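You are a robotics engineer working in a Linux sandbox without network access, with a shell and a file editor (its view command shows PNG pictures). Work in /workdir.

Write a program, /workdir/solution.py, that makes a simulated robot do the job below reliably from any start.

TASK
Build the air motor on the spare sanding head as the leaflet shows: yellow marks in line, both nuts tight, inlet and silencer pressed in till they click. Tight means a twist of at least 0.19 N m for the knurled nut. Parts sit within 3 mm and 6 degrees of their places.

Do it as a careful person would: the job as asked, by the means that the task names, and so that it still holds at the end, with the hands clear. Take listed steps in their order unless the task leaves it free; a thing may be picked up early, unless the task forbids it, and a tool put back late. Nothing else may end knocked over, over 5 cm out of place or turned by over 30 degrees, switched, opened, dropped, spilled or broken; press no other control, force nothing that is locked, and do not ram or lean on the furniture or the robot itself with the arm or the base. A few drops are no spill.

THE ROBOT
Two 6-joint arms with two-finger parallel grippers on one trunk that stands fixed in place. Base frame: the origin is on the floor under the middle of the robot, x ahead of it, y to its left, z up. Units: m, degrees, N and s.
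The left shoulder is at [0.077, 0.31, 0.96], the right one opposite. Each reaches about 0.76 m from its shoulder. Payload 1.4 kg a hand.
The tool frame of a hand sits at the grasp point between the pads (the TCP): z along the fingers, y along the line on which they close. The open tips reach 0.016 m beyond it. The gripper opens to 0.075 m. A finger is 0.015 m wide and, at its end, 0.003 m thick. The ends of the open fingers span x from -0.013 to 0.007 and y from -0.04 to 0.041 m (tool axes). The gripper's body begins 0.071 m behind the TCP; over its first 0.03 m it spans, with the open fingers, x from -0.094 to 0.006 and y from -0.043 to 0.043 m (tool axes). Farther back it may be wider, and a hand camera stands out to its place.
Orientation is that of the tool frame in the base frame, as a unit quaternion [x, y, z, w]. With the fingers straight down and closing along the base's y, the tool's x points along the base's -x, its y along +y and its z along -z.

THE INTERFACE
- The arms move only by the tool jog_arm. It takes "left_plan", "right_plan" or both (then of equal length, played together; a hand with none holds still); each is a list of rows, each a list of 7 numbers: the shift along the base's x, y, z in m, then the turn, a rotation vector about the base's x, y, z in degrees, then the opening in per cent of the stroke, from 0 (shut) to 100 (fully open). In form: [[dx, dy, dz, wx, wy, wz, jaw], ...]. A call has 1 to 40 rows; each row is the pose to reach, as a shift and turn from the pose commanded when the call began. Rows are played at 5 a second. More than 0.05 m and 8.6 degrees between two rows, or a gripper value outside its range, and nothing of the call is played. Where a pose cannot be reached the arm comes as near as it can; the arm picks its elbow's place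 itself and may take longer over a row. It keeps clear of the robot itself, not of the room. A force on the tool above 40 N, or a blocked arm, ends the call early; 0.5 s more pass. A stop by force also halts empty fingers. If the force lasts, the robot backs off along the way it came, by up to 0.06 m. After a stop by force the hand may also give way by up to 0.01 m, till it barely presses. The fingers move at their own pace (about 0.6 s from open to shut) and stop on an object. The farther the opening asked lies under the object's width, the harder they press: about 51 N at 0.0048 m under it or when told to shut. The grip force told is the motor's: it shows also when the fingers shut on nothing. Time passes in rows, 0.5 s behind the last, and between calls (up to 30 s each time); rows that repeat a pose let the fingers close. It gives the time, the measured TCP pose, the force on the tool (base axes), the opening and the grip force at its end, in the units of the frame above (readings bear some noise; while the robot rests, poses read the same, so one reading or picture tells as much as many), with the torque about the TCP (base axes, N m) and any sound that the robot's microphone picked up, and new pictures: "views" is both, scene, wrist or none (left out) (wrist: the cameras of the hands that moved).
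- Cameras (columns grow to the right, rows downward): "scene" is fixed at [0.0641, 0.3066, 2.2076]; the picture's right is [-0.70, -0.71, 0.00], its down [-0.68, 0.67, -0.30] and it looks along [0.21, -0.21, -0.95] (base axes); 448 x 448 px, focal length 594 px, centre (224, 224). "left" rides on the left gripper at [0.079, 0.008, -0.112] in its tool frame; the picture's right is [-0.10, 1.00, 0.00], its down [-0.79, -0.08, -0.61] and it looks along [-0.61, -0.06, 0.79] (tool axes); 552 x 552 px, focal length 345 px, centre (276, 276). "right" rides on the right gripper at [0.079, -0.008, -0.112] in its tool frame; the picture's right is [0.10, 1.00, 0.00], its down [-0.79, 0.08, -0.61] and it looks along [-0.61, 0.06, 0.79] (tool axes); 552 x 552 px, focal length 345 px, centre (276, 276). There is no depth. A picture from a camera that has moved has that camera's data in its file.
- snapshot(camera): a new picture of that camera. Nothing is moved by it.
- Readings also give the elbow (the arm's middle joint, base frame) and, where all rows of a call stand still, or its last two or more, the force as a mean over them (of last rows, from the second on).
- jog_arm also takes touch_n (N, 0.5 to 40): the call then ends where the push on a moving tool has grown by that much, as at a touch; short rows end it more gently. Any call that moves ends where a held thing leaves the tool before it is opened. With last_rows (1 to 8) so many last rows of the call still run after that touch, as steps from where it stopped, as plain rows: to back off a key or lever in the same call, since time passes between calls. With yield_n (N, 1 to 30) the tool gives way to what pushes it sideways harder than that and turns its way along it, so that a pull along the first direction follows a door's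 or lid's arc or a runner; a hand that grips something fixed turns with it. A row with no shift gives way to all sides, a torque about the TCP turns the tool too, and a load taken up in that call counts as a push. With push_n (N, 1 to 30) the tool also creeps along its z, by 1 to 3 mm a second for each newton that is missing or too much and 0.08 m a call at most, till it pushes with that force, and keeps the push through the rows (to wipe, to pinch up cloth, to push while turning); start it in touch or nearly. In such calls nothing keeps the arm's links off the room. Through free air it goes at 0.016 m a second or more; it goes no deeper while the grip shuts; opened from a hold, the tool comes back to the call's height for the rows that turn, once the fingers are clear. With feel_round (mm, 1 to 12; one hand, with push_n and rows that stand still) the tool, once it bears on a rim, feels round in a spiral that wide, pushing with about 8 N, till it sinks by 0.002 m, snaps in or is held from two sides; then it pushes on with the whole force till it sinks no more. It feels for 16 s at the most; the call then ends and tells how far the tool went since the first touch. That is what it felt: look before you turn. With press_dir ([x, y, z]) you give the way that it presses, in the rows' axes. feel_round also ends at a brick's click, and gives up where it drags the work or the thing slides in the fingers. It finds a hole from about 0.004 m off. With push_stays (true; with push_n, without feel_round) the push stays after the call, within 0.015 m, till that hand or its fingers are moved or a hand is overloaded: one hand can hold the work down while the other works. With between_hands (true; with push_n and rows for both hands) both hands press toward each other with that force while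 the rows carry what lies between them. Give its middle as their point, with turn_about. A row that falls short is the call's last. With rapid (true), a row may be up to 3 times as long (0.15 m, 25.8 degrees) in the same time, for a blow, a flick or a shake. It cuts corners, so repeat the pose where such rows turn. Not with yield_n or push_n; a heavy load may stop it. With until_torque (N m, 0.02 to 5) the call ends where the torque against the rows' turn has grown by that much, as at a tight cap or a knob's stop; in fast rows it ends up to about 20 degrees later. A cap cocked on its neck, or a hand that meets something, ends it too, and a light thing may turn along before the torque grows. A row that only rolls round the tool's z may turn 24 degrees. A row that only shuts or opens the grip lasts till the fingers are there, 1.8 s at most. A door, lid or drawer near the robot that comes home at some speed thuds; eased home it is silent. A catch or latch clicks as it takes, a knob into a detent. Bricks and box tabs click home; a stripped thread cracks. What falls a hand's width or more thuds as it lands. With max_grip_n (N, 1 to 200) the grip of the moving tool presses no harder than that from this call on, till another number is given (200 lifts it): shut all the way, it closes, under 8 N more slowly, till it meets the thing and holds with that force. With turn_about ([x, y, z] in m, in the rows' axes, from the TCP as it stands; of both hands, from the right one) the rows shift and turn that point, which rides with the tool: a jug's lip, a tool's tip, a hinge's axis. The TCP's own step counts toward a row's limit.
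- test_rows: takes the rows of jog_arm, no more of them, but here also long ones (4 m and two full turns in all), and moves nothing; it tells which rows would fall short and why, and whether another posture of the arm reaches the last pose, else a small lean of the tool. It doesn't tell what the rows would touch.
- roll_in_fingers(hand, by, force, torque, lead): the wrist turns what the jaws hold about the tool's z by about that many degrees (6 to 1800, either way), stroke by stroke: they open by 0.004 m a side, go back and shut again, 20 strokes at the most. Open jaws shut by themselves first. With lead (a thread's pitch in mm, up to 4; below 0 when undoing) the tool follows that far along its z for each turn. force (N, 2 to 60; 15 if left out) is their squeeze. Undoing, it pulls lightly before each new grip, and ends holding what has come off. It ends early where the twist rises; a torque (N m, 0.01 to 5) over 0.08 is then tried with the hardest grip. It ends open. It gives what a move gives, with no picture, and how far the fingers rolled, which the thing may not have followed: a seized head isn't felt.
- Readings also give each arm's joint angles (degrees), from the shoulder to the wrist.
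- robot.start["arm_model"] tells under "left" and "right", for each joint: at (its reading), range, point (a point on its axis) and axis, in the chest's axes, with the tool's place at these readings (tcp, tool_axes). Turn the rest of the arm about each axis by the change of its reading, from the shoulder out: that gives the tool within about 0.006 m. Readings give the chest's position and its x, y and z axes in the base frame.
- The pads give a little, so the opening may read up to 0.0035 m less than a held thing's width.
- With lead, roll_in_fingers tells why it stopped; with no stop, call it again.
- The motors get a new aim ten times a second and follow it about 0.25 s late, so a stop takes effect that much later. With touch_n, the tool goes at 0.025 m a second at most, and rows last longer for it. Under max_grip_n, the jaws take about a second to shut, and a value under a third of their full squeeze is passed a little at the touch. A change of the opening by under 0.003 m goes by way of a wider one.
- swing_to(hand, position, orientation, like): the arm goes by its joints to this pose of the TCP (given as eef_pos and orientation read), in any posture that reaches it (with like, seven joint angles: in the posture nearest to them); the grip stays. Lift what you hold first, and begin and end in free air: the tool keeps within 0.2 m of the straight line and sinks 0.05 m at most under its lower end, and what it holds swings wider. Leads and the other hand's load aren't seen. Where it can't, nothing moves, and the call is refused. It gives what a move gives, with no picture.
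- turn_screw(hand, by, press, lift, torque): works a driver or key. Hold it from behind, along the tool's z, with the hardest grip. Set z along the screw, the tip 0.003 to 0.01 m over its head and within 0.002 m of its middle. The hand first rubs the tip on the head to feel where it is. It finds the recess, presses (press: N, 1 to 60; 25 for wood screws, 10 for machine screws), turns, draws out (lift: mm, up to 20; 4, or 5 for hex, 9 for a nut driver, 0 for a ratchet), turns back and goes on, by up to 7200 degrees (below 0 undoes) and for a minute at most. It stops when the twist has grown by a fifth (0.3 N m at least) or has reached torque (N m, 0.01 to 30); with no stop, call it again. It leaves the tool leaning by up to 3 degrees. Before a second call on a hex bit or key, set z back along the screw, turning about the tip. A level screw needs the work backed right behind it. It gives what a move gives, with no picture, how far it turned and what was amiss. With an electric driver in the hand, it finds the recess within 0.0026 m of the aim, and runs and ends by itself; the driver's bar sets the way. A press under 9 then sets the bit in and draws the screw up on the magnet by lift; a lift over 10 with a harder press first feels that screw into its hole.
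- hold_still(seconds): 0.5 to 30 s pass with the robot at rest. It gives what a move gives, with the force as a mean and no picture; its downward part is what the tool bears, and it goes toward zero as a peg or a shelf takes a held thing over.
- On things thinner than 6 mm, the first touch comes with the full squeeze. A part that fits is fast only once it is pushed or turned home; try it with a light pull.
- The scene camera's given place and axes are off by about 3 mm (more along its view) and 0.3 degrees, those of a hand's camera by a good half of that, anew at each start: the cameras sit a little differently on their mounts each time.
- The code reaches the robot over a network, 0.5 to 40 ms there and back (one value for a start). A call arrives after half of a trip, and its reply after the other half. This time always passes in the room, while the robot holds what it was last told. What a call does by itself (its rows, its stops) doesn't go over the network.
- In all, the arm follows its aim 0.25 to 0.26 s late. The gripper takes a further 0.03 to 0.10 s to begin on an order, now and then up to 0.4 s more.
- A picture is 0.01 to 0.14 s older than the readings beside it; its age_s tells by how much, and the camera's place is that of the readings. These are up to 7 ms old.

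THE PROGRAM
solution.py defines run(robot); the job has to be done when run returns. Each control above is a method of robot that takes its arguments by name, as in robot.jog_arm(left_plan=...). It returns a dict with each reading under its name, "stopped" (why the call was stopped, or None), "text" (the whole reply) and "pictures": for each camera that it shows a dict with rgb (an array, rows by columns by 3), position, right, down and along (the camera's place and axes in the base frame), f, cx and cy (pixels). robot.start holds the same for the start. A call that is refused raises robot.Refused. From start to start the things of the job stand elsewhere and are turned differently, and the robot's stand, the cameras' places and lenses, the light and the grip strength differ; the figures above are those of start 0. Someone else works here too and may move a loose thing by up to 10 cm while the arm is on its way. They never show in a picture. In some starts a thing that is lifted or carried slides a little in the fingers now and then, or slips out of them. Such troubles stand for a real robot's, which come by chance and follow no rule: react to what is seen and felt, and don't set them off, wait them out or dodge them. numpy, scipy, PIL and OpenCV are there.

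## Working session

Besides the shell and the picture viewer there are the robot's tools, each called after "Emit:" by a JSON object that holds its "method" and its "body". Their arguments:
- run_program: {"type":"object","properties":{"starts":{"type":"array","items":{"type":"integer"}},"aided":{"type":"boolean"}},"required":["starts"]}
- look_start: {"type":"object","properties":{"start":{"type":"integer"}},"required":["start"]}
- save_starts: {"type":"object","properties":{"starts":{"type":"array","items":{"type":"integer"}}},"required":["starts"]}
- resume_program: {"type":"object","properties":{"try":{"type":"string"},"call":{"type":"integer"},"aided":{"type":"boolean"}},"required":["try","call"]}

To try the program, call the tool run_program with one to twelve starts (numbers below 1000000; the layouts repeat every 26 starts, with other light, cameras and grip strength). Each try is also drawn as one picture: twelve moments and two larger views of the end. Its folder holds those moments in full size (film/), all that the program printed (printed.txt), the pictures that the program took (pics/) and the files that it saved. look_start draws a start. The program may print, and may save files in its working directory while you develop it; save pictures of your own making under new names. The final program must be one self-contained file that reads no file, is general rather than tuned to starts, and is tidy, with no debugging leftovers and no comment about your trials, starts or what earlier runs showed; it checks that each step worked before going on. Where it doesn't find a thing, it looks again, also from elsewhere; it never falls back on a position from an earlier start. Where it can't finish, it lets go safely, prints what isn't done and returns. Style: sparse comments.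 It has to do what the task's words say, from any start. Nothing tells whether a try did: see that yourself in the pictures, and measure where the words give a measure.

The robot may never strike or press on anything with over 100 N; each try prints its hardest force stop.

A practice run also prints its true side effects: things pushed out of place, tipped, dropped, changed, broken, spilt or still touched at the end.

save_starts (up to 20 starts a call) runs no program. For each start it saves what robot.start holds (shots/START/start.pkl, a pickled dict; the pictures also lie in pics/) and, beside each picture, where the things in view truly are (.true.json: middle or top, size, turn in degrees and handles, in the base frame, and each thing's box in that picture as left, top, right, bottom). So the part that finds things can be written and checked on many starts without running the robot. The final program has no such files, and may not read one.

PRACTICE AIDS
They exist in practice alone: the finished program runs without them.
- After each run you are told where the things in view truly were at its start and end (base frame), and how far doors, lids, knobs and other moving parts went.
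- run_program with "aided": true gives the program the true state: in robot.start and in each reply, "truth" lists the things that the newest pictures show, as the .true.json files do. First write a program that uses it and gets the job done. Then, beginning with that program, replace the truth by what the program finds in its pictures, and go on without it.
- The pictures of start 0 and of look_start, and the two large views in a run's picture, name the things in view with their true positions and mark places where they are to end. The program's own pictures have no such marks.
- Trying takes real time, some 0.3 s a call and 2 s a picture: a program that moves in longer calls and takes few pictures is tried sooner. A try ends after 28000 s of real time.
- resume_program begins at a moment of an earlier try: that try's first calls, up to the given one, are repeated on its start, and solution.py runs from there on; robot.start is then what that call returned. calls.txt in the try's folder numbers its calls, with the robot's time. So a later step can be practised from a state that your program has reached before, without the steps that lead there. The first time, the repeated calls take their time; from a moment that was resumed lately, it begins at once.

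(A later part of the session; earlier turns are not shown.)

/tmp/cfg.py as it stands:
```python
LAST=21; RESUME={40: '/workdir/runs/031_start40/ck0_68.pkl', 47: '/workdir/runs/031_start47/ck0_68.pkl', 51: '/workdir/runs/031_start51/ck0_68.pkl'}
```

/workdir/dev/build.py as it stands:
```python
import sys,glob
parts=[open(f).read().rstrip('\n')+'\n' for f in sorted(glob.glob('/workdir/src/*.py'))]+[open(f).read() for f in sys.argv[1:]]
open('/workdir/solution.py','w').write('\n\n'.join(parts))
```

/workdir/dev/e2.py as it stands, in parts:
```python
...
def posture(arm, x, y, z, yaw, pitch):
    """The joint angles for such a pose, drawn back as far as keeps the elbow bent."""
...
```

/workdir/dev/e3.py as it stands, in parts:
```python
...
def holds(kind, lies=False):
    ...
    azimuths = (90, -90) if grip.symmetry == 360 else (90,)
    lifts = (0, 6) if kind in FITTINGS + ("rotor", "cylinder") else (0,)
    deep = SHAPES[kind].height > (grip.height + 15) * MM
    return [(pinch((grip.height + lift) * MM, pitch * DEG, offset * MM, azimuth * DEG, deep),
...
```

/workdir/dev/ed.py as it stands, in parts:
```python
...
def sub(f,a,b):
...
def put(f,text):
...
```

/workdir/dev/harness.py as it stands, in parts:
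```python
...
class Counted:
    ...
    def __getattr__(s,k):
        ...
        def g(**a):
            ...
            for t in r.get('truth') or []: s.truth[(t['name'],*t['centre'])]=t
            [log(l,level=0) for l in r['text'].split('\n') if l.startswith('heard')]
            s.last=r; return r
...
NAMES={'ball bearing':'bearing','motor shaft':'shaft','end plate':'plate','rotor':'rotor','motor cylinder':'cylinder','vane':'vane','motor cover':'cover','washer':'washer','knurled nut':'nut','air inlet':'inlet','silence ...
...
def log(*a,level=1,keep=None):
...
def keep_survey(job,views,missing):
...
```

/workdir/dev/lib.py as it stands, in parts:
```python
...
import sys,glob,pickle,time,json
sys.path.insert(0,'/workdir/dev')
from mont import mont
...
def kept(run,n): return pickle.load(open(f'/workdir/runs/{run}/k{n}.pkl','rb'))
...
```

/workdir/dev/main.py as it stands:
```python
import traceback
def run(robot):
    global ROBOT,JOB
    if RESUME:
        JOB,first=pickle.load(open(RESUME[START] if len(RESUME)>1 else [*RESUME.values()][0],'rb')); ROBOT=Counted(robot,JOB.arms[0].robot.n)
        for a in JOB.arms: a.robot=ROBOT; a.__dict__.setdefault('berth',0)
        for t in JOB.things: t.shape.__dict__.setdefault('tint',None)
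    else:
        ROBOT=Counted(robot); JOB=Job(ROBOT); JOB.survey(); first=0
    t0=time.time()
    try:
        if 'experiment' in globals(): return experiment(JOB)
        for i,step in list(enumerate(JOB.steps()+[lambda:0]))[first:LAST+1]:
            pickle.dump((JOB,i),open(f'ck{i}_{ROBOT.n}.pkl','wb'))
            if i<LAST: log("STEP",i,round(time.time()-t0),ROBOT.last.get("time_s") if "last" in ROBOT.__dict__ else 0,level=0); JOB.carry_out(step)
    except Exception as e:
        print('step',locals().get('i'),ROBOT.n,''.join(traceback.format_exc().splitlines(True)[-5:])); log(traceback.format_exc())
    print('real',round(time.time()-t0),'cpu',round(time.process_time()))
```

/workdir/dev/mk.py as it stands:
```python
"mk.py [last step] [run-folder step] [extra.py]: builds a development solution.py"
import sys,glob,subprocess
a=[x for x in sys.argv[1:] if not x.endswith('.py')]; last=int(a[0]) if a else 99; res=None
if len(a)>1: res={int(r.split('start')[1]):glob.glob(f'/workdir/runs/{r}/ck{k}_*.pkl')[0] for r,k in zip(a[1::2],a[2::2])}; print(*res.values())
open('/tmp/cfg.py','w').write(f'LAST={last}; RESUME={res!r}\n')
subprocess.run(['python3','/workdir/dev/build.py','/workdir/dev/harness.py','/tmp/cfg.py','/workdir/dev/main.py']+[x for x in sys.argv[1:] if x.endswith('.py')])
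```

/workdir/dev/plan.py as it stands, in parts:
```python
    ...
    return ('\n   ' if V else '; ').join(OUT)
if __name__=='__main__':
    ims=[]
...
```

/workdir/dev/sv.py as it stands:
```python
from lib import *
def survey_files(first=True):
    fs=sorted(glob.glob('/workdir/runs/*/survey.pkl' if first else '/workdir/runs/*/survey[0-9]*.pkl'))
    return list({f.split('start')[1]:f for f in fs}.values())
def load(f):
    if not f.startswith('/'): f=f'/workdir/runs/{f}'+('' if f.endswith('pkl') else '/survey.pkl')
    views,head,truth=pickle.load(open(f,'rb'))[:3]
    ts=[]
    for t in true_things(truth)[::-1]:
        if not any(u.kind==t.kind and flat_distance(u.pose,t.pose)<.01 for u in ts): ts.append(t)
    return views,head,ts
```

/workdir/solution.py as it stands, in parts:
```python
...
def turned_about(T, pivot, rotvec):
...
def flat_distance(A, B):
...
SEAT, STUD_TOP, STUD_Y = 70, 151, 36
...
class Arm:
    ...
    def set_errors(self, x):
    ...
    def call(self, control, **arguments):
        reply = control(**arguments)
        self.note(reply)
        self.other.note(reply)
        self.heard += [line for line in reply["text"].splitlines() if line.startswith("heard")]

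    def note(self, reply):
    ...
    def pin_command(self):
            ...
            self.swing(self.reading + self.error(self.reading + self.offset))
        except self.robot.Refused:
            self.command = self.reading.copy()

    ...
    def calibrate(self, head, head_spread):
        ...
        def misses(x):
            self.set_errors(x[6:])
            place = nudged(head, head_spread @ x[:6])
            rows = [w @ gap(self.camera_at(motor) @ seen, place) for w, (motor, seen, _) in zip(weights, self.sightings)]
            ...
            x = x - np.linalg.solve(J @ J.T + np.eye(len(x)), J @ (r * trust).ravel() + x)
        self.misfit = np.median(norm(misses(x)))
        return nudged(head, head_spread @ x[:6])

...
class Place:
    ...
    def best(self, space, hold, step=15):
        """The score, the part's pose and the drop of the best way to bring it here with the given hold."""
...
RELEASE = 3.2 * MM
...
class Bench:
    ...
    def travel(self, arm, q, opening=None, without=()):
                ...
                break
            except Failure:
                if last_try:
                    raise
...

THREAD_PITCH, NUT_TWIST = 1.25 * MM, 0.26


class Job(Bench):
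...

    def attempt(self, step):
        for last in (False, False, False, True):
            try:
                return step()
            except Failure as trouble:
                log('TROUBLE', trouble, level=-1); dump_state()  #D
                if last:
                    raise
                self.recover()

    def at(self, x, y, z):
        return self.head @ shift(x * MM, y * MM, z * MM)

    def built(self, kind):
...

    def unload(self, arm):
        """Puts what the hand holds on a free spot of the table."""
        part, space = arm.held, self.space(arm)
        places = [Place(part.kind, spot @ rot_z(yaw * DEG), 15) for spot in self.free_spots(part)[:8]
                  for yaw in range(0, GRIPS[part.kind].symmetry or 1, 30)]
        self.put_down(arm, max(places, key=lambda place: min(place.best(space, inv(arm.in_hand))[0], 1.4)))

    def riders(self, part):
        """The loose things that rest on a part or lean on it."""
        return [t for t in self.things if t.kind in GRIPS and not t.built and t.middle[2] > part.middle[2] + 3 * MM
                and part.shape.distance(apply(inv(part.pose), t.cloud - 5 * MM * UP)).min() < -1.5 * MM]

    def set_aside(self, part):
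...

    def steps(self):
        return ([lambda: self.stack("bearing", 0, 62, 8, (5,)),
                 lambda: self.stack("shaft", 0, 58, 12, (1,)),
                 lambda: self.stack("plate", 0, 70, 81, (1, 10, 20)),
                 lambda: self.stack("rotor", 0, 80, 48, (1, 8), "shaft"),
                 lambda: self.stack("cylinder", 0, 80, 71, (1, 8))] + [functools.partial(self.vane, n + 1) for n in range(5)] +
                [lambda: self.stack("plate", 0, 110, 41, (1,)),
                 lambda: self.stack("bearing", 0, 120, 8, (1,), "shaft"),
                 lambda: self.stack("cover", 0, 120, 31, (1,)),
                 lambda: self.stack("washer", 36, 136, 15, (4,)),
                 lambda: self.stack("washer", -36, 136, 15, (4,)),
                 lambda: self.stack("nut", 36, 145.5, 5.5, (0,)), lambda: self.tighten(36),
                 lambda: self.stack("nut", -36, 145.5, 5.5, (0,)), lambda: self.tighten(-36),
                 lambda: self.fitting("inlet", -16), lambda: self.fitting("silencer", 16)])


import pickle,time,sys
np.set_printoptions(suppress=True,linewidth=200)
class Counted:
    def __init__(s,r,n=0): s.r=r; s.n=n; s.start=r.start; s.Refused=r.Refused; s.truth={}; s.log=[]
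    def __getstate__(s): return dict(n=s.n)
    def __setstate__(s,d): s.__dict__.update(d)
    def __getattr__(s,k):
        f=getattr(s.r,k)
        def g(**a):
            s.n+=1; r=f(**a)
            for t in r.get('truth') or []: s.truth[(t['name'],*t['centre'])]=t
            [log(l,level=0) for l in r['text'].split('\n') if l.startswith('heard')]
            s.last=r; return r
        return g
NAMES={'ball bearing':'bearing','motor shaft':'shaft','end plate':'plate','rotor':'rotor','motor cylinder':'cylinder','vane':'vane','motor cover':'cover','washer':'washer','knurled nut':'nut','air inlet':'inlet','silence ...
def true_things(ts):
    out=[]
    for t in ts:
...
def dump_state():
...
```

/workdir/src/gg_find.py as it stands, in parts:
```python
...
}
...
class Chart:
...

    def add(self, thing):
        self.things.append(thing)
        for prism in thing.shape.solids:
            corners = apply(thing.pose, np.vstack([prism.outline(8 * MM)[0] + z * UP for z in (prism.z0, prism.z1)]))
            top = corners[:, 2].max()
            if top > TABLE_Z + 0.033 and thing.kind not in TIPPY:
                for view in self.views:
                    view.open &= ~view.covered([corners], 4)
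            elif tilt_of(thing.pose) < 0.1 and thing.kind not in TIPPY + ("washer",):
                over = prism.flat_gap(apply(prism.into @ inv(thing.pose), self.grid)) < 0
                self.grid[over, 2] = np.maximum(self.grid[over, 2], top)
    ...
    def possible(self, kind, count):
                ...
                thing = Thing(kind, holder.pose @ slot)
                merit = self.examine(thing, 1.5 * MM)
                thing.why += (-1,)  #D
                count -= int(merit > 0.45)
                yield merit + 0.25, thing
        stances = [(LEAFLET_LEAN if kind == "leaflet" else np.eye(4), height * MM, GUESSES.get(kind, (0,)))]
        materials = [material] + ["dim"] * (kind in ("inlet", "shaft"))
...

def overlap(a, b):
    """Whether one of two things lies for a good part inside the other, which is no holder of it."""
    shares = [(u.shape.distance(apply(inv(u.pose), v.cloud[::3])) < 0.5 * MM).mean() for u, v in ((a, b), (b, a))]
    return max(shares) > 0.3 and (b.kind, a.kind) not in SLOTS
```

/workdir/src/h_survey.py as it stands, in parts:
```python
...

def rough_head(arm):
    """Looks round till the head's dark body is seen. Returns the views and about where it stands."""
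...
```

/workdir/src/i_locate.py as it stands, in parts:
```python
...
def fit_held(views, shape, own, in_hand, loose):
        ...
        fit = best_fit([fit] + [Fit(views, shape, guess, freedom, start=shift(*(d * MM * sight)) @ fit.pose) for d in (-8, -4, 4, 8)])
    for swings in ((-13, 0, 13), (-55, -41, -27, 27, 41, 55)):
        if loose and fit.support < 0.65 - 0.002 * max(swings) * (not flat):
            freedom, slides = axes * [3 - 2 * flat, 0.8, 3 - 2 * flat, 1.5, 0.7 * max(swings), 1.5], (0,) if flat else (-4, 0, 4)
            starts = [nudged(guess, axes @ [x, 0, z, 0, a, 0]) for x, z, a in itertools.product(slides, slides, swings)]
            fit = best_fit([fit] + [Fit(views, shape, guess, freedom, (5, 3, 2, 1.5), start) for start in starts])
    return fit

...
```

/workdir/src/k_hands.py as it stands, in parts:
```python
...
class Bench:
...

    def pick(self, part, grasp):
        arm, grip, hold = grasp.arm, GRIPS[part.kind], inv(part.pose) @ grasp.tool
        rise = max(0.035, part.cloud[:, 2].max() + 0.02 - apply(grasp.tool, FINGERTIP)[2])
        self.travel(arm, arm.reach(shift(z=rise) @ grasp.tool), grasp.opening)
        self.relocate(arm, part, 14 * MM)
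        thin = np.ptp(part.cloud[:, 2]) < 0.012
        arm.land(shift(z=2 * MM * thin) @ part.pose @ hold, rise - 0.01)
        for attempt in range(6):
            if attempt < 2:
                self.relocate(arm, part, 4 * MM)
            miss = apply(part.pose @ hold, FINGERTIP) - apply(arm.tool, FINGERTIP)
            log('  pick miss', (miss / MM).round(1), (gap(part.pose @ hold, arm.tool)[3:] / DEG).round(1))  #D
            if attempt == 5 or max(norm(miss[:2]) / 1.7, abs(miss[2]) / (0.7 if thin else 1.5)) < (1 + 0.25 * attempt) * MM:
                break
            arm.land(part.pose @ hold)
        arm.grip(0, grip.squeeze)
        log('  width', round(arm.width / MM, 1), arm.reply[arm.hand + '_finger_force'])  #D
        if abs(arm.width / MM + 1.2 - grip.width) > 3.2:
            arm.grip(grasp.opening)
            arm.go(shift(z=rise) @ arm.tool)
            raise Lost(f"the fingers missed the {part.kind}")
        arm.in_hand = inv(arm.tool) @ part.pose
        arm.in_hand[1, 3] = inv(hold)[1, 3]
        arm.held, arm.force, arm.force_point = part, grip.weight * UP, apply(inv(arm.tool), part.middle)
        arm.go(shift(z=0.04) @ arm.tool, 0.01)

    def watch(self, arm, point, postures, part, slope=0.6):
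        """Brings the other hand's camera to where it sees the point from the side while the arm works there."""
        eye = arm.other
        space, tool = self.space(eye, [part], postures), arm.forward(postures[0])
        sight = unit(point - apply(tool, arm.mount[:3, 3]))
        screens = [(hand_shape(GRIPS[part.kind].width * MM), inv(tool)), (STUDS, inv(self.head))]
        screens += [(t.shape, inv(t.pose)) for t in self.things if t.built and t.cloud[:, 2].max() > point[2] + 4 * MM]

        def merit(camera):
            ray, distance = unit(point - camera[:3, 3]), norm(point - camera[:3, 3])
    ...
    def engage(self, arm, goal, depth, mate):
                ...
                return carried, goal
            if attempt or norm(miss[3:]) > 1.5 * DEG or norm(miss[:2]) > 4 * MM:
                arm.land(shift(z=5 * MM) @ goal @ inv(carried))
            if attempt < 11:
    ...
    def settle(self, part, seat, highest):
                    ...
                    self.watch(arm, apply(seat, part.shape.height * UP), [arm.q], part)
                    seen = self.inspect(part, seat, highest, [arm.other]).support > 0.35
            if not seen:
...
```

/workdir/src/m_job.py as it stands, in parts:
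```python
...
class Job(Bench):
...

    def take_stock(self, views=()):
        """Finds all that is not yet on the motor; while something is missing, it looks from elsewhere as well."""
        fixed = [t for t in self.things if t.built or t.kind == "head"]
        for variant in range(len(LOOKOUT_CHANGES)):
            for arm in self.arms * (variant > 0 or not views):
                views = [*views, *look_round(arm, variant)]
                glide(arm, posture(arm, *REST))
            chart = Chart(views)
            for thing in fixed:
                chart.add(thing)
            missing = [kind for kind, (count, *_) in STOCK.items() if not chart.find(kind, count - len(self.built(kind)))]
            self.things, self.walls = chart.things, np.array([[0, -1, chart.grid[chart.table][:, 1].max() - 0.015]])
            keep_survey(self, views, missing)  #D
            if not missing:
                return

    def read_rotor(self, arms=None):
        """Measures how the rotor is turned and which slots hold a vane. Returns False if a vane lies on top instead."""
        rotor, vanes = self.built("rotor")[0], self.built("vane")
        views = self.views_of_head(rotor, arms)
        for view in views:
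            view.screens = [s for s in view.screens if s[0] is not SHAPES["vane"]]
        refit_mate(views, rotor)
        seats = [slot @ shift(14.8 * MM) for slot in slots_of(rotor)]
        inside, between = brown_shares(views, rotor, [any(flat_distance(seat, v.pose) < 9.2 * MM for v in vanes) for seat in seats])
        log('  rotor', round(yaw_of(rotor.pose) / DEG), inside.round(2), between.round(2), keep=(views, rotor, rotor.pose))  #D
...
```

```bash
cd /workdir/dev; cat > /tmp/e.py <<'EOF'
import sys; sys.path.insert(0,'/workdir/dev')
from ed import *
sub('i','''    for swings in ((-13, 0, 13), (-55, -41, -27, 27, 41, 55)):
        if loose and fit.support < 0.65 - 0.002 * max(swings) * (not flat):
            freedom, slides = axes * [3 - 2 * flat, 0.8, 3 - 2 * flat, 1.5, 0.7 * max(swings), 1.5], (0,) if flat else (-4, 0, 4)
            starts = [nudged(guess, axes @ [x, 0, z, 0, a, 0]) for x, z, a in itertools.product(slides, slides, swings)]
            fit = best_fit([fit] + [Fit(views, shape, guess, freedom, (5, 3, 2, 1.5), start) for start in starts])
''','''    slides = (0,) if flat else (-4, 0, 4)
    for swings, doubtful, convincing in (((-13, 0, 13), 0.65, 0), ((-55, -41, -27, 27, 41, 55), 0.55, 0.58)):
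        if loose and fit.support < doubtful:
            freedom = axes * [3 - 2 * flat, 0.8, 3 - 2 * flat, 1.5, 0.7 * max(swings), 1.5]
            fits = [Fit(views, shape, guess, freedom, (5, 3, 2, 1.5), nudged(guess, axes @ [x, 0, z, 0, a, 0]))
                    for x, z, a in itertools.product(slides, slides, swings)]
            fit = best_fit([fit] + [other for other in fits if other.support > convincing])
''')
EOF
python3 /tmp/e.py; cat > hf.py <<'EOF'
"hf.py RUN: refits held parts that had low support"
from lib import *
import re
for d in sorted(glob.glob(f'/workdir/runs/{sys.argv[1]}*')):
    run=d.split('/')[-1]; out=[]
    for n,s in re.findall(r'^2 (\d+) +held \[.*?\] (\S+)',open(d+'/log.txt').read(),re.M):
        if float(s)>.55: continue
        views,kind,T0,T,ih,H=kept(run,n)
        own=min(views,key=lambda v:norm(v.tool[:3,3]-T[:3,3]))
        f=fit_held(views,SHAPES[kind],own,ih[0],True); g=gap(inv(own.tool)@f.pose,ih[0])/U
        out.append(f'{n}{kind[:2]}:{s}>{f.support:.2f},{g[4]:.0f}')
    print(run,*out)
EOF
python3 hf.py 032
```

```text
032_start52
032_start54
032_start57
032_start59
032_start60
032_start61
032_start62
032_start63
032_start64 812va:0.54>0.52,7 817va:0.46>0.61,63 822va:0.27>0.26,1 831va:0.29>0.29,12 840va:0.25>0.25,6 849va:0.28>0.29,10
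032_start65
032_start67
032_start71 589wa:0.33>0.77,-18 597wa:0.25>0.62,-19 605wa:0.28>0.65,-18 613wa:0.37>0.72,-18 616wa:0.38>0.76,-28 620wa:0.39>0.70,-33
```

```bash
cd /workdir/dev; cat > /tmp/e.py <<'EOF'
import sys; sys.path.insert(0,'/workdir/dev')
from ed import *
# washer lying flat
sub('j','''    lifts = (0, 6) if kind in FITTINGS + ("rotor", "cylinder") else (0,)
''','''    lifts = (0, 6) if kind in FITTINGS + ("rotor", "cylinder") else (0, 3) if kind == "washer" else (0,)
''')
put('k','''
    def pick(self, part, grasp):
        arm, grip, hold = grasp.arm, GRIPS[part.kind], inv(part.pose) @ grasp.tool
        rise = max(0.035, part.cloud[:, 2].max() + 0.02 - apply(grasp.tool, FINGERTIP)[2])
        thickness, holder = np.ptp(part.cloud[:, 2]), self.holder(part)
        thin, flush = thickness < 0.012, thickness < 4 * MM and not (holder and part.pose[2, 3] - holder.pose[2, 3] > 0.012)
        if flush:
            lowest = apply(grasp.tool, hand_shape(grasp.opening).corners)[:, 2].min()
            hold = inv(part.pose) @ shift(z=part.middle[2] + MM - lowest) @ grasp.tool
        self.travel(arm, arm.reach(shift(z=rise) @ grasp.tool), grasp.opening)
        self.relocate(arm, part, 14 * MM)
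        arm.land(shift(z=2 * MM * thin) @ part.pose @ hold, rise - 0.01)
        for attempt in range(6):
            if attempt < 2:
                self.relocate(arm, part, 4 * MM)
            miss = apply(part.pose @ hold, FINGERTIP) - apply(arm.tool, FINGERTIP)
            log('  pick miss', (miss / MM).round(1), (gap(part.pose @ hold, arm.tool)[3:] / DEG).round(1))  #D
            if attempt == 5 or max(norm(miss[:2]) / 1.7, abs(miss[2]) / (0.7 if thin else 1.5)) < (1 + 0.25 * attempt) * MM:
                break
            arm.land(part.pose @ hold)
        if flush:
            arm.force, arm.force_point = -2.5 * UP, FINGERTIP
            arm.go(shift(z=-2.5 * MM) @ part.pose @ hold)
        arm.grip(0, grip.squeeze + 10 * flush)
        arm.force = np.zeros(3)
        log('  width', round(arm.width / MM, 1), arm.reply[arm.hand + '_finger_force'])  #D
        if abs(arm.width / MM + 1.2 - grip.width) > 3.2:
            arm.grip(grasp.opening)
            arm.go(shift(z=rise) @ arm.tool)
            raise Lost(f"the fingers missed the {part.kind}")
        arm.in_hand = inv(arm.tool) @ part.pose
        arm.in_hand[1, 3] = inv(hold)[1, 3]
        arm.held, arm.force, arm.force_point = part, grip.weight * UP, apply(inv(arm.tool), part.middle)
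        arm.go(shift(z=0.04) @ arm.tool, 0.01)
''')
sub('k','''            if attempt or norm(miss[3:]) > 1.5 * DEG or norm(miss[:2]) > 4 * MM:
''','''            if norm(miss[3:]) > 10 * DEG and self.space(arm).clearance(arm.reach(goal @ inv(carried)), arm.width, footing=True) < 0.1:
                raise Failure(f"the {part.kind} has swung too far in the fingers")
            if attempt or norm(miss[3:]) > 1.5 * DEG or norm(miss[:2]) > 4 * MM:
''')
sub('k','''        for attempt in range(6):
            seen = self.inspect(part, seat, highest).support > 0.4
''','''        proof = 0.6 if part.kind == "washer" else 0.45
        for attempt in range(6):
            seen = self.inspect(part, seat, highest).support > proof
''')
sub('k','''[arm.other]).support > 0.35''','''[arm.other]).support > proof - 0.05''')
# lofty chart
sub('gg','''    def add(self, thing):
        self.things.append(thing)
''','''    def add(self, thing, tallest=0.033):
        """Enters a thing: it masks what lies behind it or, up to that height, becomes ground that others may lie on."""
        self.things.append(thing)
''')
sub('gg','if top > TABLE_Z + 0.033 and','if top > TABLE_Z + tallest and')
sub('gg','''            elif tilt_of(thing.pose) < 0.1 and thing.kind not in TIPPY + ("washer",):
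''','''            elif tilt_of(thing.pose) < 0.1 and thing.kind not in TIPPY + ("washer",) and prism not in STUDS.prisms:
''')
put('m','''
    def take_stock(self, views=()):
        """Finds all that is not yet on the motor; while something is missing, it looks from elsewhere and on the head too."""
        def search_chart(chart):
            return [kind for kind, (count, *_) in STOCK.items() if not chart.find(kind, count - sum(t.kind == kind for t in chart.things))]

        fixed = [t for t in self.things if t.built or t.kind == "head"]
        for variant in range(len(LOOKOUT_CHANGES)):
            for arm in self.arms * (variant > 0 or not views):
                views = [*views, *look_round(arm, variant)] + (look_at_head(arm, self.head) if variant == 1 else [])
                glide(arm, posture(arm, *REST))
            chart = Chart(views)
            for thing in fixed:
                chart.add(thing)
            missing = search_chart(chart)
            if missing and variant:
                found, chart = chart.things, Chart(views)
                for thing in found:
                    chart.add(thing, *[0.2] * (thing in fixed))
                missing = search_chart(chart)
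            self.things, self.walls = chart.things, np.array([[0, -1, chart.grid[chart.table][:, 1].max() - 0.015]])
            keep_survey(self, views, missing)  #D
            if not missing:
                return
''')
sub('h','''def rough_head(arm):''','''def look_at_head(arm, head):
    views = []
    for q in head_lookouts(arm, shift(z=0.05) @ head, 4):
        glide(arm, np.clip(q, arm.low, arm.high), 0.98)
        views.append(arm.view())
    return views


def rough_head(arm):''')
EOF
python3 /tmp/e.py; ls ../runs/032_start{52,54,64,67,71}/survey*; grep -h STOCK ../runs/032_start{52,54,64,67,59,61,60}/log.txt | cut -c1-150; cat dry.py
```

```text
../runs/032_start52/survey340.pkl
../runs/032_start52/survey374.pkl
../runs/032_start52/survey420.pkl
../runs/032_start52/survey454.pkl
../runs/032_start52/survey488.pkl
../runs/032_start52/survey68.pkl
../runs/032_start54/survey1001.pkl
../runs/032_start54/survey1035.pkl
../runs/032_start54/survey1069.pkl
../runs/032_start54/survey1184.pkl
../runs/032_start54/survey1218.pkl
../runs/032_start54/survey1252.pkl
../runs/032_start54/survey136.pkl
../runs/032_start54/survey1370.pkl
../runs/032_start54/survey1404.pkl
../runs/032_start54/survey1438.pkl
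../runs/032_start54/survey170.pkl
../runs/032_start54/survey204.pkl
../runs/032_start54/survey469.pkl
../runs/032_start54/survey503.pkl
../runs/032_start54/survey600.pkl
../runs/032_start54/survey634.pkl
../runs/032_start54/survey668.pkl
../runs/032_start54/survey68.pkl
../runs/032_start54/survey744.pkl
../runs/032_start54/survey778.pkl
../runs/032_start54/survey812.pkl
../runs/032_start64/survey395.pkl
../runs/032_start64/survey520.pkl
../runs/032_start64/survey629.pkl
../runs/032_start64/survey68.pkl
../runs/032_start64/survey711.pkl
../runs/032_start64/survey745.pkl
../runs/032_start64/survey779.pkl
../runs/032_start67/survey212.pkl
../runs/032_start67/survey377.pkl
../runs/032_start67/survey462.pkl
../runs/032_start67/survey496.pkl
../runs/032_start67/survey530.pkl
../runs/032_start67/survey68.pkl
../runs/032_start71/survey213.pkl
../runs/032_start71/survey464.pkl
../runs/032_start71/survey68.pkl
0 68 STOCK missing [] []
0 340 STOCK missing ['vane'] []
0 374 STOCK missing [] [('vane', 0.71, 0)]
0 420 STOCK missing ['vane'] []
0 454 STOCK missing ['vane'] []
0 488 STOCK missing ['vane'] []
0 68 STOCK missing [] []
0 136 STOCK missing ['inlet'] []
0 170 STOCK missing ['inlet'] []
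0 204 STOCK missing ['inlet'] [('plate', 0.77, 0), ('cover', 0.72, 0), ('silencer', 0.72, 0)]
0 469 STOCK missing ['inlet'] []
0 503 STOCK missing [] [('inlet', 0.75, 0)]
0 600 STOCK missing ['inlet'] []
0 634 STOCK missing ['inlet'] []
0 668 STOCK missing ['inlet'] [('silencer', 0.7, 0)]
0 744 STOCK missing ['vane', 'inlet'] []
0 778 STOCK missing ['vane', 'inlet'] []
0 812 STOCK missing ['vane', 'inlet'] [('silencer', 0.71, 0)]
0 1001 STOCK missing ['vane', 'inlet'] []
0 1035 STOCK missing ['vane', 'inlet'] []
0 1069 STOCK missing ['vane', 'inlet'] [('cover', 0.7, 0), ('silencer', 0.71, 0)]
0 1184 STOCK missing ['vane', 'inlet'] []
0 1218 STOCK missing ['vane'] [('inlet', 0.72, 0)]
0 1252 STOCK missing ['vane', 'inlet'] [('cover', 0.67, 0), ('silencer', 0.7, 0)]
0 1370 STOCK missing ['vane', 'inlet'] []
0 1404 STOCK missing ['vane'] []
0 1438 STOCK missing ['vane', 'inlet'] [('silencer', 0.7, 0)]
0 68 STOCK missing [] [('washer', 0.78, 0), ('washer', 0.77, 0)]
0 395 STOCK missing [] []
0 520 STOCK missing [] []
0 629 STOCK missing [] []
0 711 STOCK missing ['vane'] []
0 745 STOCK missing ['vane'] []
0 779 STOCK missing ['vane'] []
0 68 STOCK missing [] []
0 212 STOCK missing [] []
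0 377 STOCK missing [] []
0 462 STOCK missing ['vane'] []
0 496 STOCK missing ['vane'] []
0 530 STOCK missing ['vane'] []
0 68 STOCK missing [] []
0 316 STOCK missing ['vane'] []
0 350 STOCK missing ['vane'] []
0 384 STOCK missing ['vane'] []
0 543 STOCK missing ['vane'] []
0 577 STOCK missing ['vane'] []
0 611 STOCK missing ['vane'] []
0 645 STOCK missing ['vane'] []
0 679 STOCK missing ['vane'] []
0 713 STOCK missing ['vane'] []
0 747 STOCK missing ['vane'] []
0 781 STOCK missing ['vane'] []
0 815 STOCK missing ['vane'] []
0 68 STOCK missing [] []
0 328 STOCK missing ['vane'] [('vane', 0.75, 0)]
0 362 STOCK missing ['vane'] []
0 396 STOCK missing ['vane'] [('vane', 0.67, 0)]
0 430 STOCK missing ['vane'] [('vane', 0.68, 0)]
0 464 STOCK missing ['vane'] [('vane', 0.68, 0)]
0 498 STOCK missing ['vane'] []
0 68 STOCK missing [] []
0 196 STOCK missing [] []
0 230 STOCK missing [] []
0 264 STOCK missing [] []
0 342 STOCK missing [] []
from lib import *
class Stop(Exception): pass
def put_arm(arm,q):
    arm.force=arm.force*0; arm.reading=q-arm.error(q); arm.reading=q-arm.error(arm.reading+arm.offset); arm.command=arm.reading+arm.bias(q); arm.width=arm.opening if not arm.held else arm.width
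def _rt(s,arm,stops): put_arm(arm,stops[-1])
Bench.run_through=_rt
def _stop(*a,**k): raise Stop
Arm.view=_stop; Arm.play=_stop
def state(run,n): return pickle.load(open(f'/workdir/runs/{run}/st{n}.pkl','rb'))[0]
def why(sp,q,opening):
    T,c,r=arm_balls(sp.arm,q); hand=hand_shape(opening); f,fr=finger_balls(T,opening); own=np.vstack([c[:8],f]); C,R=np.vstack([c,f]),np.r_[r,fr]
    d=dict(table=(c[:,2]-r).min()-TABLE_Z,things=(sp.tree.query(c)[0]-r).min(),own=norm(own[:,None]-[arm_base(sp.arm.hand),c[-1]]).min()-.1,beam=room_from_beam(forward(sp.arm.hand,q-sp.arm.offset),hand),
      wall=(C[:,:2]@sp.walls[:,:2].T+sp.walls[:,2]-R[:,None]).min(),other=(norm(C[:,None]-sp.other_centres)-R[:,None]-sp.other_radii).min()-.018,hand=hand.distance(apply(inv(T),sp.cloud)).min())
    k=min(d,key=d.get); return f'{k}{d[k]/MM:.0f}'
```

```bash
cd /workdir/dev; cat > lofty.py <<'EOF'
from lib import *
def one(f):
    views,head,truth,things=pickle.load(open(f'/workdir/runs/{f}.pkl','rb'))
    for t in things: t.shape.__dict__.setdefault('tint',None)
    fixed=[t for t in things if t.built or t.kind=='head']
    C=Chart(views)
    for t in things: C.add(t,*[.2]*(t in fixed))
    n=len(C.things); miss=[]; A=[]
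    for k,(c,*_) in STOCK.items():
        if not C.find(k,c-sum(t.kind==k for t in C.things)): miss.append(k)
        A+=C.all
    loc=lambda p:(apply(inv(head),p)/MM).round()
    tv=[(loc(t['centre']),) for t in truth if t['name']=='vane' and norm(loc(t['centre'])[:2])<150][-3:]
    return f,miss,[(t.kind,loc(t.middle),round(tilt_of(t.pose)/DEG),round(m,2),t in C.things) for m,t in sorted(A,key=lambda a:-a[0])[:3]],tv
if __name__=='__main__':
    import multiprocessing as mp
    for r in mp.Pool(2).map(one,sys.argv[1:]): print(str(r).replace('array','').replace('np.float64',''))
EOF
ls ../runs/032_start{59,61}/survey* | tr '\n' ' ' | sed 's/..\/runs\/032_//g'; python3 lofty.py 032_start52/survey488 032_start54/survey812 032_start64/survey779 032_start67/survey530 032_start59/survey384 032_start61/survey464
```

```text
start59/survey316.pkl start59/survey350.pkl start59/survey384.pkl start59/survey543.pkl start59/survey577.pkl start59/survey611.pkl start59/survey645.pkl start59/survey679.pkl start59/survey68.pkl start59/survey713.pkl start59/survey747.pkl start59/survey781.pkl start59/survey815.pkl start61/survey328.pkl start61/survey362.pkl start61/survey396.pkl start61/survey430.pkl start61/survey464.pkl start61/survey498.pkl start61/survey68.pkl ('032_start52/survey488', ['vane'], [('vane', ([-15., 369.,  21.]), 0, (1.0), False), ('vane', ([ 16., 372.,  21.]), 0, (0.97), False), ('vane', ([111., 382.,  21.]), 0, (0.82), False)], [(([-13., -10., 124.]),), (([-14.,   7.,  95.]),), (([-13., -10.,  95.]),)])
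('032_start54/survey812', ['vane', 'inlet'], [('vane', ([118., 334.,  21.]), 0, (1.14), False), ('vane', ([ 86., 330.,  21.]), 0, (1.13), False), ('vane', ([ 54., 327.,  21.]), 0, (1.12), False)], [(([-17.,   9., 112.]),), (([-17.,  10., 112.]),), (([-19.,  18., 112.]),)])
('032_start64/survey779', ['vane'], [('vane', ([-19., 375.,  21.]), 0, (0.97), False), ('vane', ([109., 360.,  21.]), 0, (0.26), False), ('vane', ([ 13., 371.,  21.]), 0, (0.25), False)], [(([-18.,   1., 112.]),), (([-18.,   1., 111.]),), (([-18.,   2., 111.]),)])
('032_start67/survey530', ['vane'], [('vane', ([ 41., 367.,  21.]), 0, (0.91), False), ('vane', ([166., 346.,  21.]), 0, (0.84), False), ('vane', ([ 72., 362.,  21.]), 0, (0.79), False)], [(([-14.,   6., 112.]),), (([-14.,   5., 111.]),), (([-13.,   5., 111.]),)])
('032_start59/survey384', ['vane'], [('vane', ([ 12., 361.,  21.]), 0, (0.98), False), ('vane', ([107., 370.,  21.]), 0, (0.88), False), ('vane', ([-20., 359.,  21.]), 0, (0.26), False)], [(([-7., 14., 95.]),), (([-19.,   4., 111.]),), (([-19.,   5., 111.]),)])
('032_start61/survey464', ['vane'], [('vane', ([160., 302.,  21.]), 0, (1.04), False), ('vane', ([223., 301.,  21.]), 0, (0.68), False), ('vane', ([192., 300.,  21.]), 0, (0.58), False)], [(([  8., -15., 124.]),), (([  9., -16., 131.]),), (([ 10., -14., 180.]),)])
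```

```bash
cd /workdir/dev; cat > /tmp/e.py <<'EOF'
import sys; sys.path.insert(0,'/workdir/dev')
from ed import *
sub('gg','''                merit = self.examine(thing, 1.5 * MM)
                thing.why += (-1,)  #D
                count -= int(merit > 0.45)
                yield merit + 0.25, thing
''','''                if not self.taken(thing):
                    merit = self.examine(thing, 1.5 * MM)
                    thing.why += (-1,)  #D
                    count -= int(merit > 0.45)
                    yield merit + 0.25, thing
''')
put('gg','''
def overlap(a, b):
    """Whether one of two things lies for a good part inside the other, which is no holder of it."""
    skin = -0.5 * MM if (b.built or b.kind == "head") and a.kind != b.kind else 0.5 * MM
    shares = [(u.shape.distance(apply(inv(u.pose), v.cloud[::3])) < skin).mean() for u, v in ((a, b), (b, a))]
    return max(shares) > 0.3 and (b.kind, a.kind) not in SLOTS
''')
EOF
python3 /tmp/e.py; python3 lofty.py 032_start52/survey488 032_start54/survey812 032_start64/survey779 032_start67/survey530 032_start59/survey384 032_start61/survey464
```

```text
('032_start52/survey488', ['vane'], [('vane', ([-22., 369.,  33.]), 0, (0.64), False), ('vane', ([  9., 372.,  33.]), 0, (0.6), False), ('vane', ([114., 383.,  19.]), 90, (0.54), False)], [(([-13., -10., 124.]),), (([-14.,   7.,  95.]),), (([-13., -10.,  95.]),)])
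('032_start54/survey812', ['vane', 'inlet'], [('inlet', ([-28., 323.,   7.]), 90, (0.64), False), ('vane', ([108., 336.,  33.]), 0, (0.63), False), ('vane', ([ 45., 330.,  33.]), 0, (0.62), False)], [(([-17.,   9., 112.]),), (([-17.,  10., 112.]),), (([-19.,  18., 112.]),)])
('032_start64/survey779', [], [('vane', ([-17.,   2., 112.]), 90, (1.11), True), ('vane', ([-17.,   2., 112.]), 90, (1.11), False), ('vane', ([-15.,  -7., 125.]), 0, (0.46), False)], [(([-18.,   1., 112.]),), (([-18.,   1., 111.]),), (([-18.,   2., 111.]),)])
('032_start67/survey530', [], [('vane', ([-15.,   6., 112.]), 90, (1.15), True), ('vane', ([-14.,   5., 112.]), 90, (1.14), False), ('vane', ([156., 348.,  33.]), 0, (0.58), False)], [(([-14.,   6., 112.]),), (([-14.,   5., 111.]),), (([-13.,   5., 111.]),)])
('032_start59/survey384', [], [('vane', ([-17.,   6., 112.]), 90, (1.08), True), ('vane', ([-17.,   7., 112.]), 90, (1.07), False), ('vane', ([  4., 361.,  33.]), 0, (0.56), False)], [(([-7., 14., 95.]),), (([-19.,   4., 111.]),), (([-19.,   5., 111.]),)])
('032_start61/survey464', ['vane'], [('vane', ([192., 300.,  21.]), 0, (0.58), False), ('vane', ([172., 301.,  19.]), 90, (0.54), False), ('vane', ([172., 301.,  19.]), 90, (0.53), False)], [(([  8., -15., 124.]),), (([  9., -16., 131.]),), (([ 10., -14., 180.]),)])
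```

```bash
cd /workdir/dev; cat > /tmp/e.py <<'EOF'
import sys; sys.path.insert(0,'/workdir/dev')
from ed import *
sub('gg','''    skin = -0.5 * MM if (b.built or b.kind == "head") and a.kind != b.kind else 0.5 * MM
''','''    skin = MM * (4 if a.kind == b.kind == "vane" else -0.5 if a.kind != b.kind and (b.built or b.kind == "head") else 0.5)
''')
put('m','''
    def recover(self, afresh=False):
        """Draws the hands back after a mishap and, if they are empty, looks where everything is now. Afresh empties them."""
        for arm in sorted(self.arms, key=lambda a: -a.tool[2, 3]):
            self.withdraw(arm)
        for arm in self.arms:
            if arm.held and afresh:
                self.unload(arm)
        if self.built("cylinder") and len(self.built("plate")) < 2:
            eye = min(self.arms, key=lambda a: a.held is not None)
            self.watch(eye.other, self.at(0, 0, 110)[:3, 3], [eye.other.q], self.built("rotor")[0], 1.0)
            self.read_rotor([eye])
            self.park(eye)
        if not any(arm.held for arm in self.arms):
            self.take_stock()

    def withdraw(self, arm):
        if arm.held and arm.width < (GRIPS[arm.held.kind].width - 5) * MM:
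            arm.held = None
        arm.force = GRIPS[arm.held.kind].weight * UP if arm.held else np.zeros(3)
        if not arm.held and arm.width > arm.opening + 2 * MM:
            arm.grip(arm.width + 2 * RELEASE)
        low = self.at(0, 0, STUD_TOP + 45)[2, 3] - apply(arm.tool, FINGERTIP)[2]
        if low > 0:
            arm.go(shift(z=low if flat_distance(arm.tool, self.head) < 0.07 else min(low, 0.06)) @ arm.tool, 0.01)
        self.park(arm)
''')
put('m','''
    def attempt(self, step):
        for mishaps in range(PATIENCE + 1):
            try:
                if mishaps:
                    self.recover(mishaps in (2, 4))
                return step()
            except Failure as trouble:
                log('TROUBLE', trouble, level=0); dump_state()  #D
                if mishaps == PATIENCE:
                    raise
                print(f"{trouble}; trying again")
''')
sub('m','''THREAD_PITCH, NUT_TWIST = 1.25 * MM, 0.26
''','''THREAD_PITCH, NUT_TWIST = 1.25 * MM, 0.26
PATIENCE = 5
''')
put('m','''
    def unload(self, arm):
        """Puts what the hand holds on a free spot of the table; a part that has swung is righted by the table."""
        space, places = self.space(arm), self.free_places(arm.held)
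        for swing in (0, -15, 15, -30, 30, -45, 45):
            in_hand = turned_about(arm.in_hand, FINGERTIP, (0, swing * DEG, 0))
            score, place = max(((min(place.best(space, inv(in_hand))[0], 1.4), place) for place in places), key=lambda p: p[0])
            if score > 0:
                arm.in_hand = in_hand
                break
        self.put_down(arm, place)
''')
sub('e','''        reply = control(**arguments)
''','''        try:
            reply = control(**arguments)
        except self.robot.Refused as refusal:
            raise Failure(f"the robot refused a move: {refusal}") from refusal
''')
sub('e','''        except self.robot.Refused:
            self.command''','''        except Failure:
            self.command''')
put('m','''
    def steps(self):
        do = functools.partial
        return {
            "lower bearing": do(self.stack, "bearing", 0, 62, 8, (5,)),
            "shaft": do(self.stack, "shaft", 0, 58, 12, (1,)),
            "lower end plate": do(self.stack, "plate", 0, 70, 81, (1, 10, 20)),
            "rotor": do(self.stack, "rotor", 0, 80, 48, (1, 8), "shaft"),
            "cylinder": do(self.stack, "cylinder", 0, 80, 71, (1, 8)),
            **{f"vane {count}": do(self.vane, count) for count in range(1, 6)},
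            "upper end plate": do(self.stack, "plate", 0, 110, 41, (1,)),
            "upper bearing": do(self.stack, "bearing", 0, 120, 8, (1,), "shaft"),
            "cover": do(self.stack, "cover", 0, 120, 31, (1,)),
            "left washer": do(self.stack, "washer", STUD_Y, 136, 15, (4,)),
            "right washer": do(self.stack, "washer", -STUD_Y, 136, 15, (4,)),
            "left nut": do(self.stack, "nut", STUD_Y, 145.5, 5.5, (0,)),
            "tightening the left nut": do(self.tighten, STUD_Y),
            "right nut": do(self.stack, "nut", -STUD_Y, 145.5, 5.5, (0,)),
            "tightening the right nut": do(self.tighten, -STUD_Y),
            "inlet": do(self.fitting, "inlet", -16),
            "silencer": do(self.fitting, "silencer", 16),
        }

    def stand_back(self):
        """Empties the hands and takes them clear of the work."""
        for arm in sorted(self.arms, key=lambda a: -a.tool[2, 3]):
            try:
                self.withdraw(arm)
                if arm.held:
                    self.unload(arm)
            except Failure as trouble:
                print(f"the {arm.hand} hand may not be clear: {trouble}")
''')
open('/workdir/src/n_run.py','w').write('''def run(robot):
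    job = Job(robot)
    left_to_do = job.steps()
    try:
        job.survey()
        for name, step in list(left_to_do.items()):
            job.carry_out(step)
            del left_to_do[name]
    except Exception as trouble:
        print(f"Stopped: {trouble}. Not done: {', '.join(left_to_do)}.")
    else:
        print("The motor is built.")
    if len(job.things) > 1:
        job.stand_back()
''')
open('/workdir/dev/main.py','w').write('''import traceback
def run(robot):
    global ROBOT,JOB
    if RESUME:
        JOB,first=pickle.load(open(RESUME[START] if len(RESUME)>1 else [*RESUME.values()][0],'rb')); ROBOT=Counted(robot,JOB.arms[0].robot.n)
        for a in JOB.arms: a.robot=ROBOT; a.__dict__.setdefault('berth',0)
        for t in JOB.things: t.shape.__dict__.setdefault('tint',None)
    else:
        ROBOT=Counted(robot); JOB=Job(ROBOT); JOB.survey(); first=0
    t0=time.time()
    try:
        if 'experiment' in globals(): return experiment(JOB)
        for i,step in list(enumerate([*JOB.steps().values(),lambda:0]))[first:LAST+1]:
            pickle.dump((JOB,i),open(f'ck{i}_{ROBOT.n}.pkl','wb'))
            if i<LAST: log("STEP",i,round(time.time()-t0),ROBOT.last.get("time_s") if "last" in ROBOT.__dict__ else 0,level=0); JOB.carry_out(step)
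    except Exception as e:
        print('step',locals().get('i'),ROBOT.n,''.join(traceback.format_exc().splitlines(True)[-(1 if isinstance(e,Failure) else 5):])); log(traceback.format_exc())
    if LAST>20: JOB.stand_back()
    print('real',round(time.time()-t0),'cpu',round(time.process_time()),'calls',ROBOT.n)
''')
open('/workdir/dev/final.py','w').write('''import glob,re
s='\\n\\n'.join(''.join(l for l in open(f) if not l.rstrip().endswith('#D')).rstrip('\\n')+'\\n' for f in sorted(glob.glob('/workdir/src/*.py')))
compile(s,'solution.py','exec'); open('/workdir/solution.py','w').write(s); print(len(s.splitlines()),'lines')
''')
EOF
python3 /tmp/e.py; python3 final.py; cat > undef.py <<'EOF'
"undefined and unused global names in solution.py"
import ast,builtins,symtable,re
s=open('/workdir/solution.py').read(); top=symtable.symtable(s,'s','exec')
defs={x.get_name() for x in top.get_symbols() if x.is_assigned() or x.is_imported()}|set(dir(builtins))
def walk(t):
    for x in t.get_symbols():
        if x.is_global() and x.is_referenced() and x.get_name() not in defs: print('UNDEF',t.get_name(),x.get_name())
    for c in t.get_children(): walk(c)
walk(top)
names={n.name for n in ast.walk(ast.parse(s)) if isinstance(n,(ast.FunctionDef,ast.ClassDef))}|(defs-set(dir(builtins)))|{n.attr for n in ast.walk(ast.parse(s)) if isinstance(n,ast.Attribute) and isinstance(n.ctx,ast.Store)}
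print('UNUSED',[n for n in names if len(re.findall(rf'\b{n}\b',s))<2])
EOF
python3 undef.py; time python3 det.py; python3 dr.py
```

```text
2481 lines
UNUSED ['run', 'misfit']
[20. 21. 21. 22. 21. 22. 22. 20. 20. 22. 21. 22. 23. 20. 22. 22. 22. 21. 21.] [0.596 0.597 0.597 0.6   0.598 0.599 0.598 0.599 0.599 0.598 0.602 0.601 0.6   0.602 0.598 0.599 0.6   0.597 0.6  ]
leaflet 16 / 19 merit [0.84 0.9  1.07] sup [0.49 0.72] resp [0.57 0.63] err [ 4.96 36.46] | false [0.54 0.57] sup [0.35 0.38] resp [0.39 0.42]
block 18 / 19 merit [0.85 0.88 0.97] sup [0.64 0.75] resp [0.41 0.51] err [1.02 5.01] | false [0.54 0.59] sup [0.32 0.38] resp [0.57 0.58]
board 18 / 19 merit [1.02 1.08 1.14] sup [0.83 0.91] resp [0.34 0.55] err [1.59 6.11] | false [0.46 0.48] sup [0.26 0.28] resp [0.5  0.55]
plate 38 / 38 merit [0.98 1.09 1.21] sup [0.76 0.92] resp [0.32 0.72] err [1.39 5.5 ] | false [0.43 0.44] sup [0.33 0.36] resp [0.26 0.43]
cover 19 / 19 merit [0.92 1.07 1.11] sup [0.71 0.86] resp [0.54 0.67] err [1.42 4.15] | false [0.18 0.18] sup [0.15 0.15] resp [0.06 0.06] mark [0.24 0.36 0.52]
cylinder 19 / 19 merit [1.03 1.04 1.09] sup [0.85 0.91] resp [0.43 0.59] err [0.82 3.55] | false [0.29 0.36] sup [0.19 0.25] resp [0.34 0.38] mark [0.62 0.89 1.05]
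rotor 19 / 19 merit [0.81 0.97 1.05] sup [0.61 0.87] resp [0.48 0.64] err [1.42 4.03] | false [0.35 0.58] sup [0.25 0.46] resp [0.35 0.48]
bearing 38 / 38 merit [0.74 1.05 1.17] sup [0.51 0.82] resp [0.11 0.39] err [0.99 6.98] | false - sup - resp -
nut 38 / 38 merit [0.7  0.96 1.13] sup [0.48 0.9 ] resp [0.5  0.71] err [1.49 5.19] | false [0.55 0.8 ] sup [0.42 0.67] resp [0.47 0.58]
silencer 18 / 19 merit [1.   1.03 1.11] sup [0.76 0.87] resp [0.55 0.67] err [1.43 6.55] | false [0.48 0.68] sup [0.36 0.55] resp [0.36 0.51]
    BAD 016_start16 0.71 [  8.  -2. -14.] 0 [  0.38   0.57 516.     0.41] [ 0.701 -0.406  0.748] 90
shaft 19 / 19 merit [1.05 1.07 1.1 ] sup [0.8  0.85] resp [-1. -1.] err [1.67 4.89] | false - sup - resp -
vane 95 / 95 merit [0.88 1.   1.1 ] sup [0.63 0.85] resp [-1. -1.] err [1.68 5.1 ] | false - sup - resp -
inlet 19 / 19 merit [0.78 0.8  0.89] sup [0.65 0.76] resp [0.32 0.42] err [1.45 6.88] | false [0.55 0.9 ] sup [0.44 0.8 ] resp [0.4  0.48]
washer 38 / 38 merit [0.77 0.88 1.05] sup [0.52 0.8 ] resp [-1. -1.] err [1.54 6.88] | false - sup - resp -
real	3m31.039s
user	6m23.049s
sys	0m19.733s
```

```bash
cd /workdir/dev; cat > /tmp/e.py <<'EOF'
import sys; sys.path.insert(0,'/workdir/dev')
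from ed import *
sub('dev/harness.py','''            [log(l,level=0)''','''            if r.get('truth'):
                with open('truth.pkl','ab') as fh: pickle.dump((s.n,[(NAMES.get(t['name'],t['name']),t['centre'],t['foot_top_z'],t.get('yaw')) for t in r['truth']]),fh)
            [log(l,level=0)''')
sub('e','''        self.misfit = np.median(norm(misses(x)))
''','''        self.set_errors(x[6:])
''')
EOF
python3 /tmp/e.py
python3 mk.py 21; python3 undef.py | grep UNDEF
```

```text
UNDEF log JOB
UNDEF dump_state JOB
UNDEF run JOB
UNDEF run experiment
```

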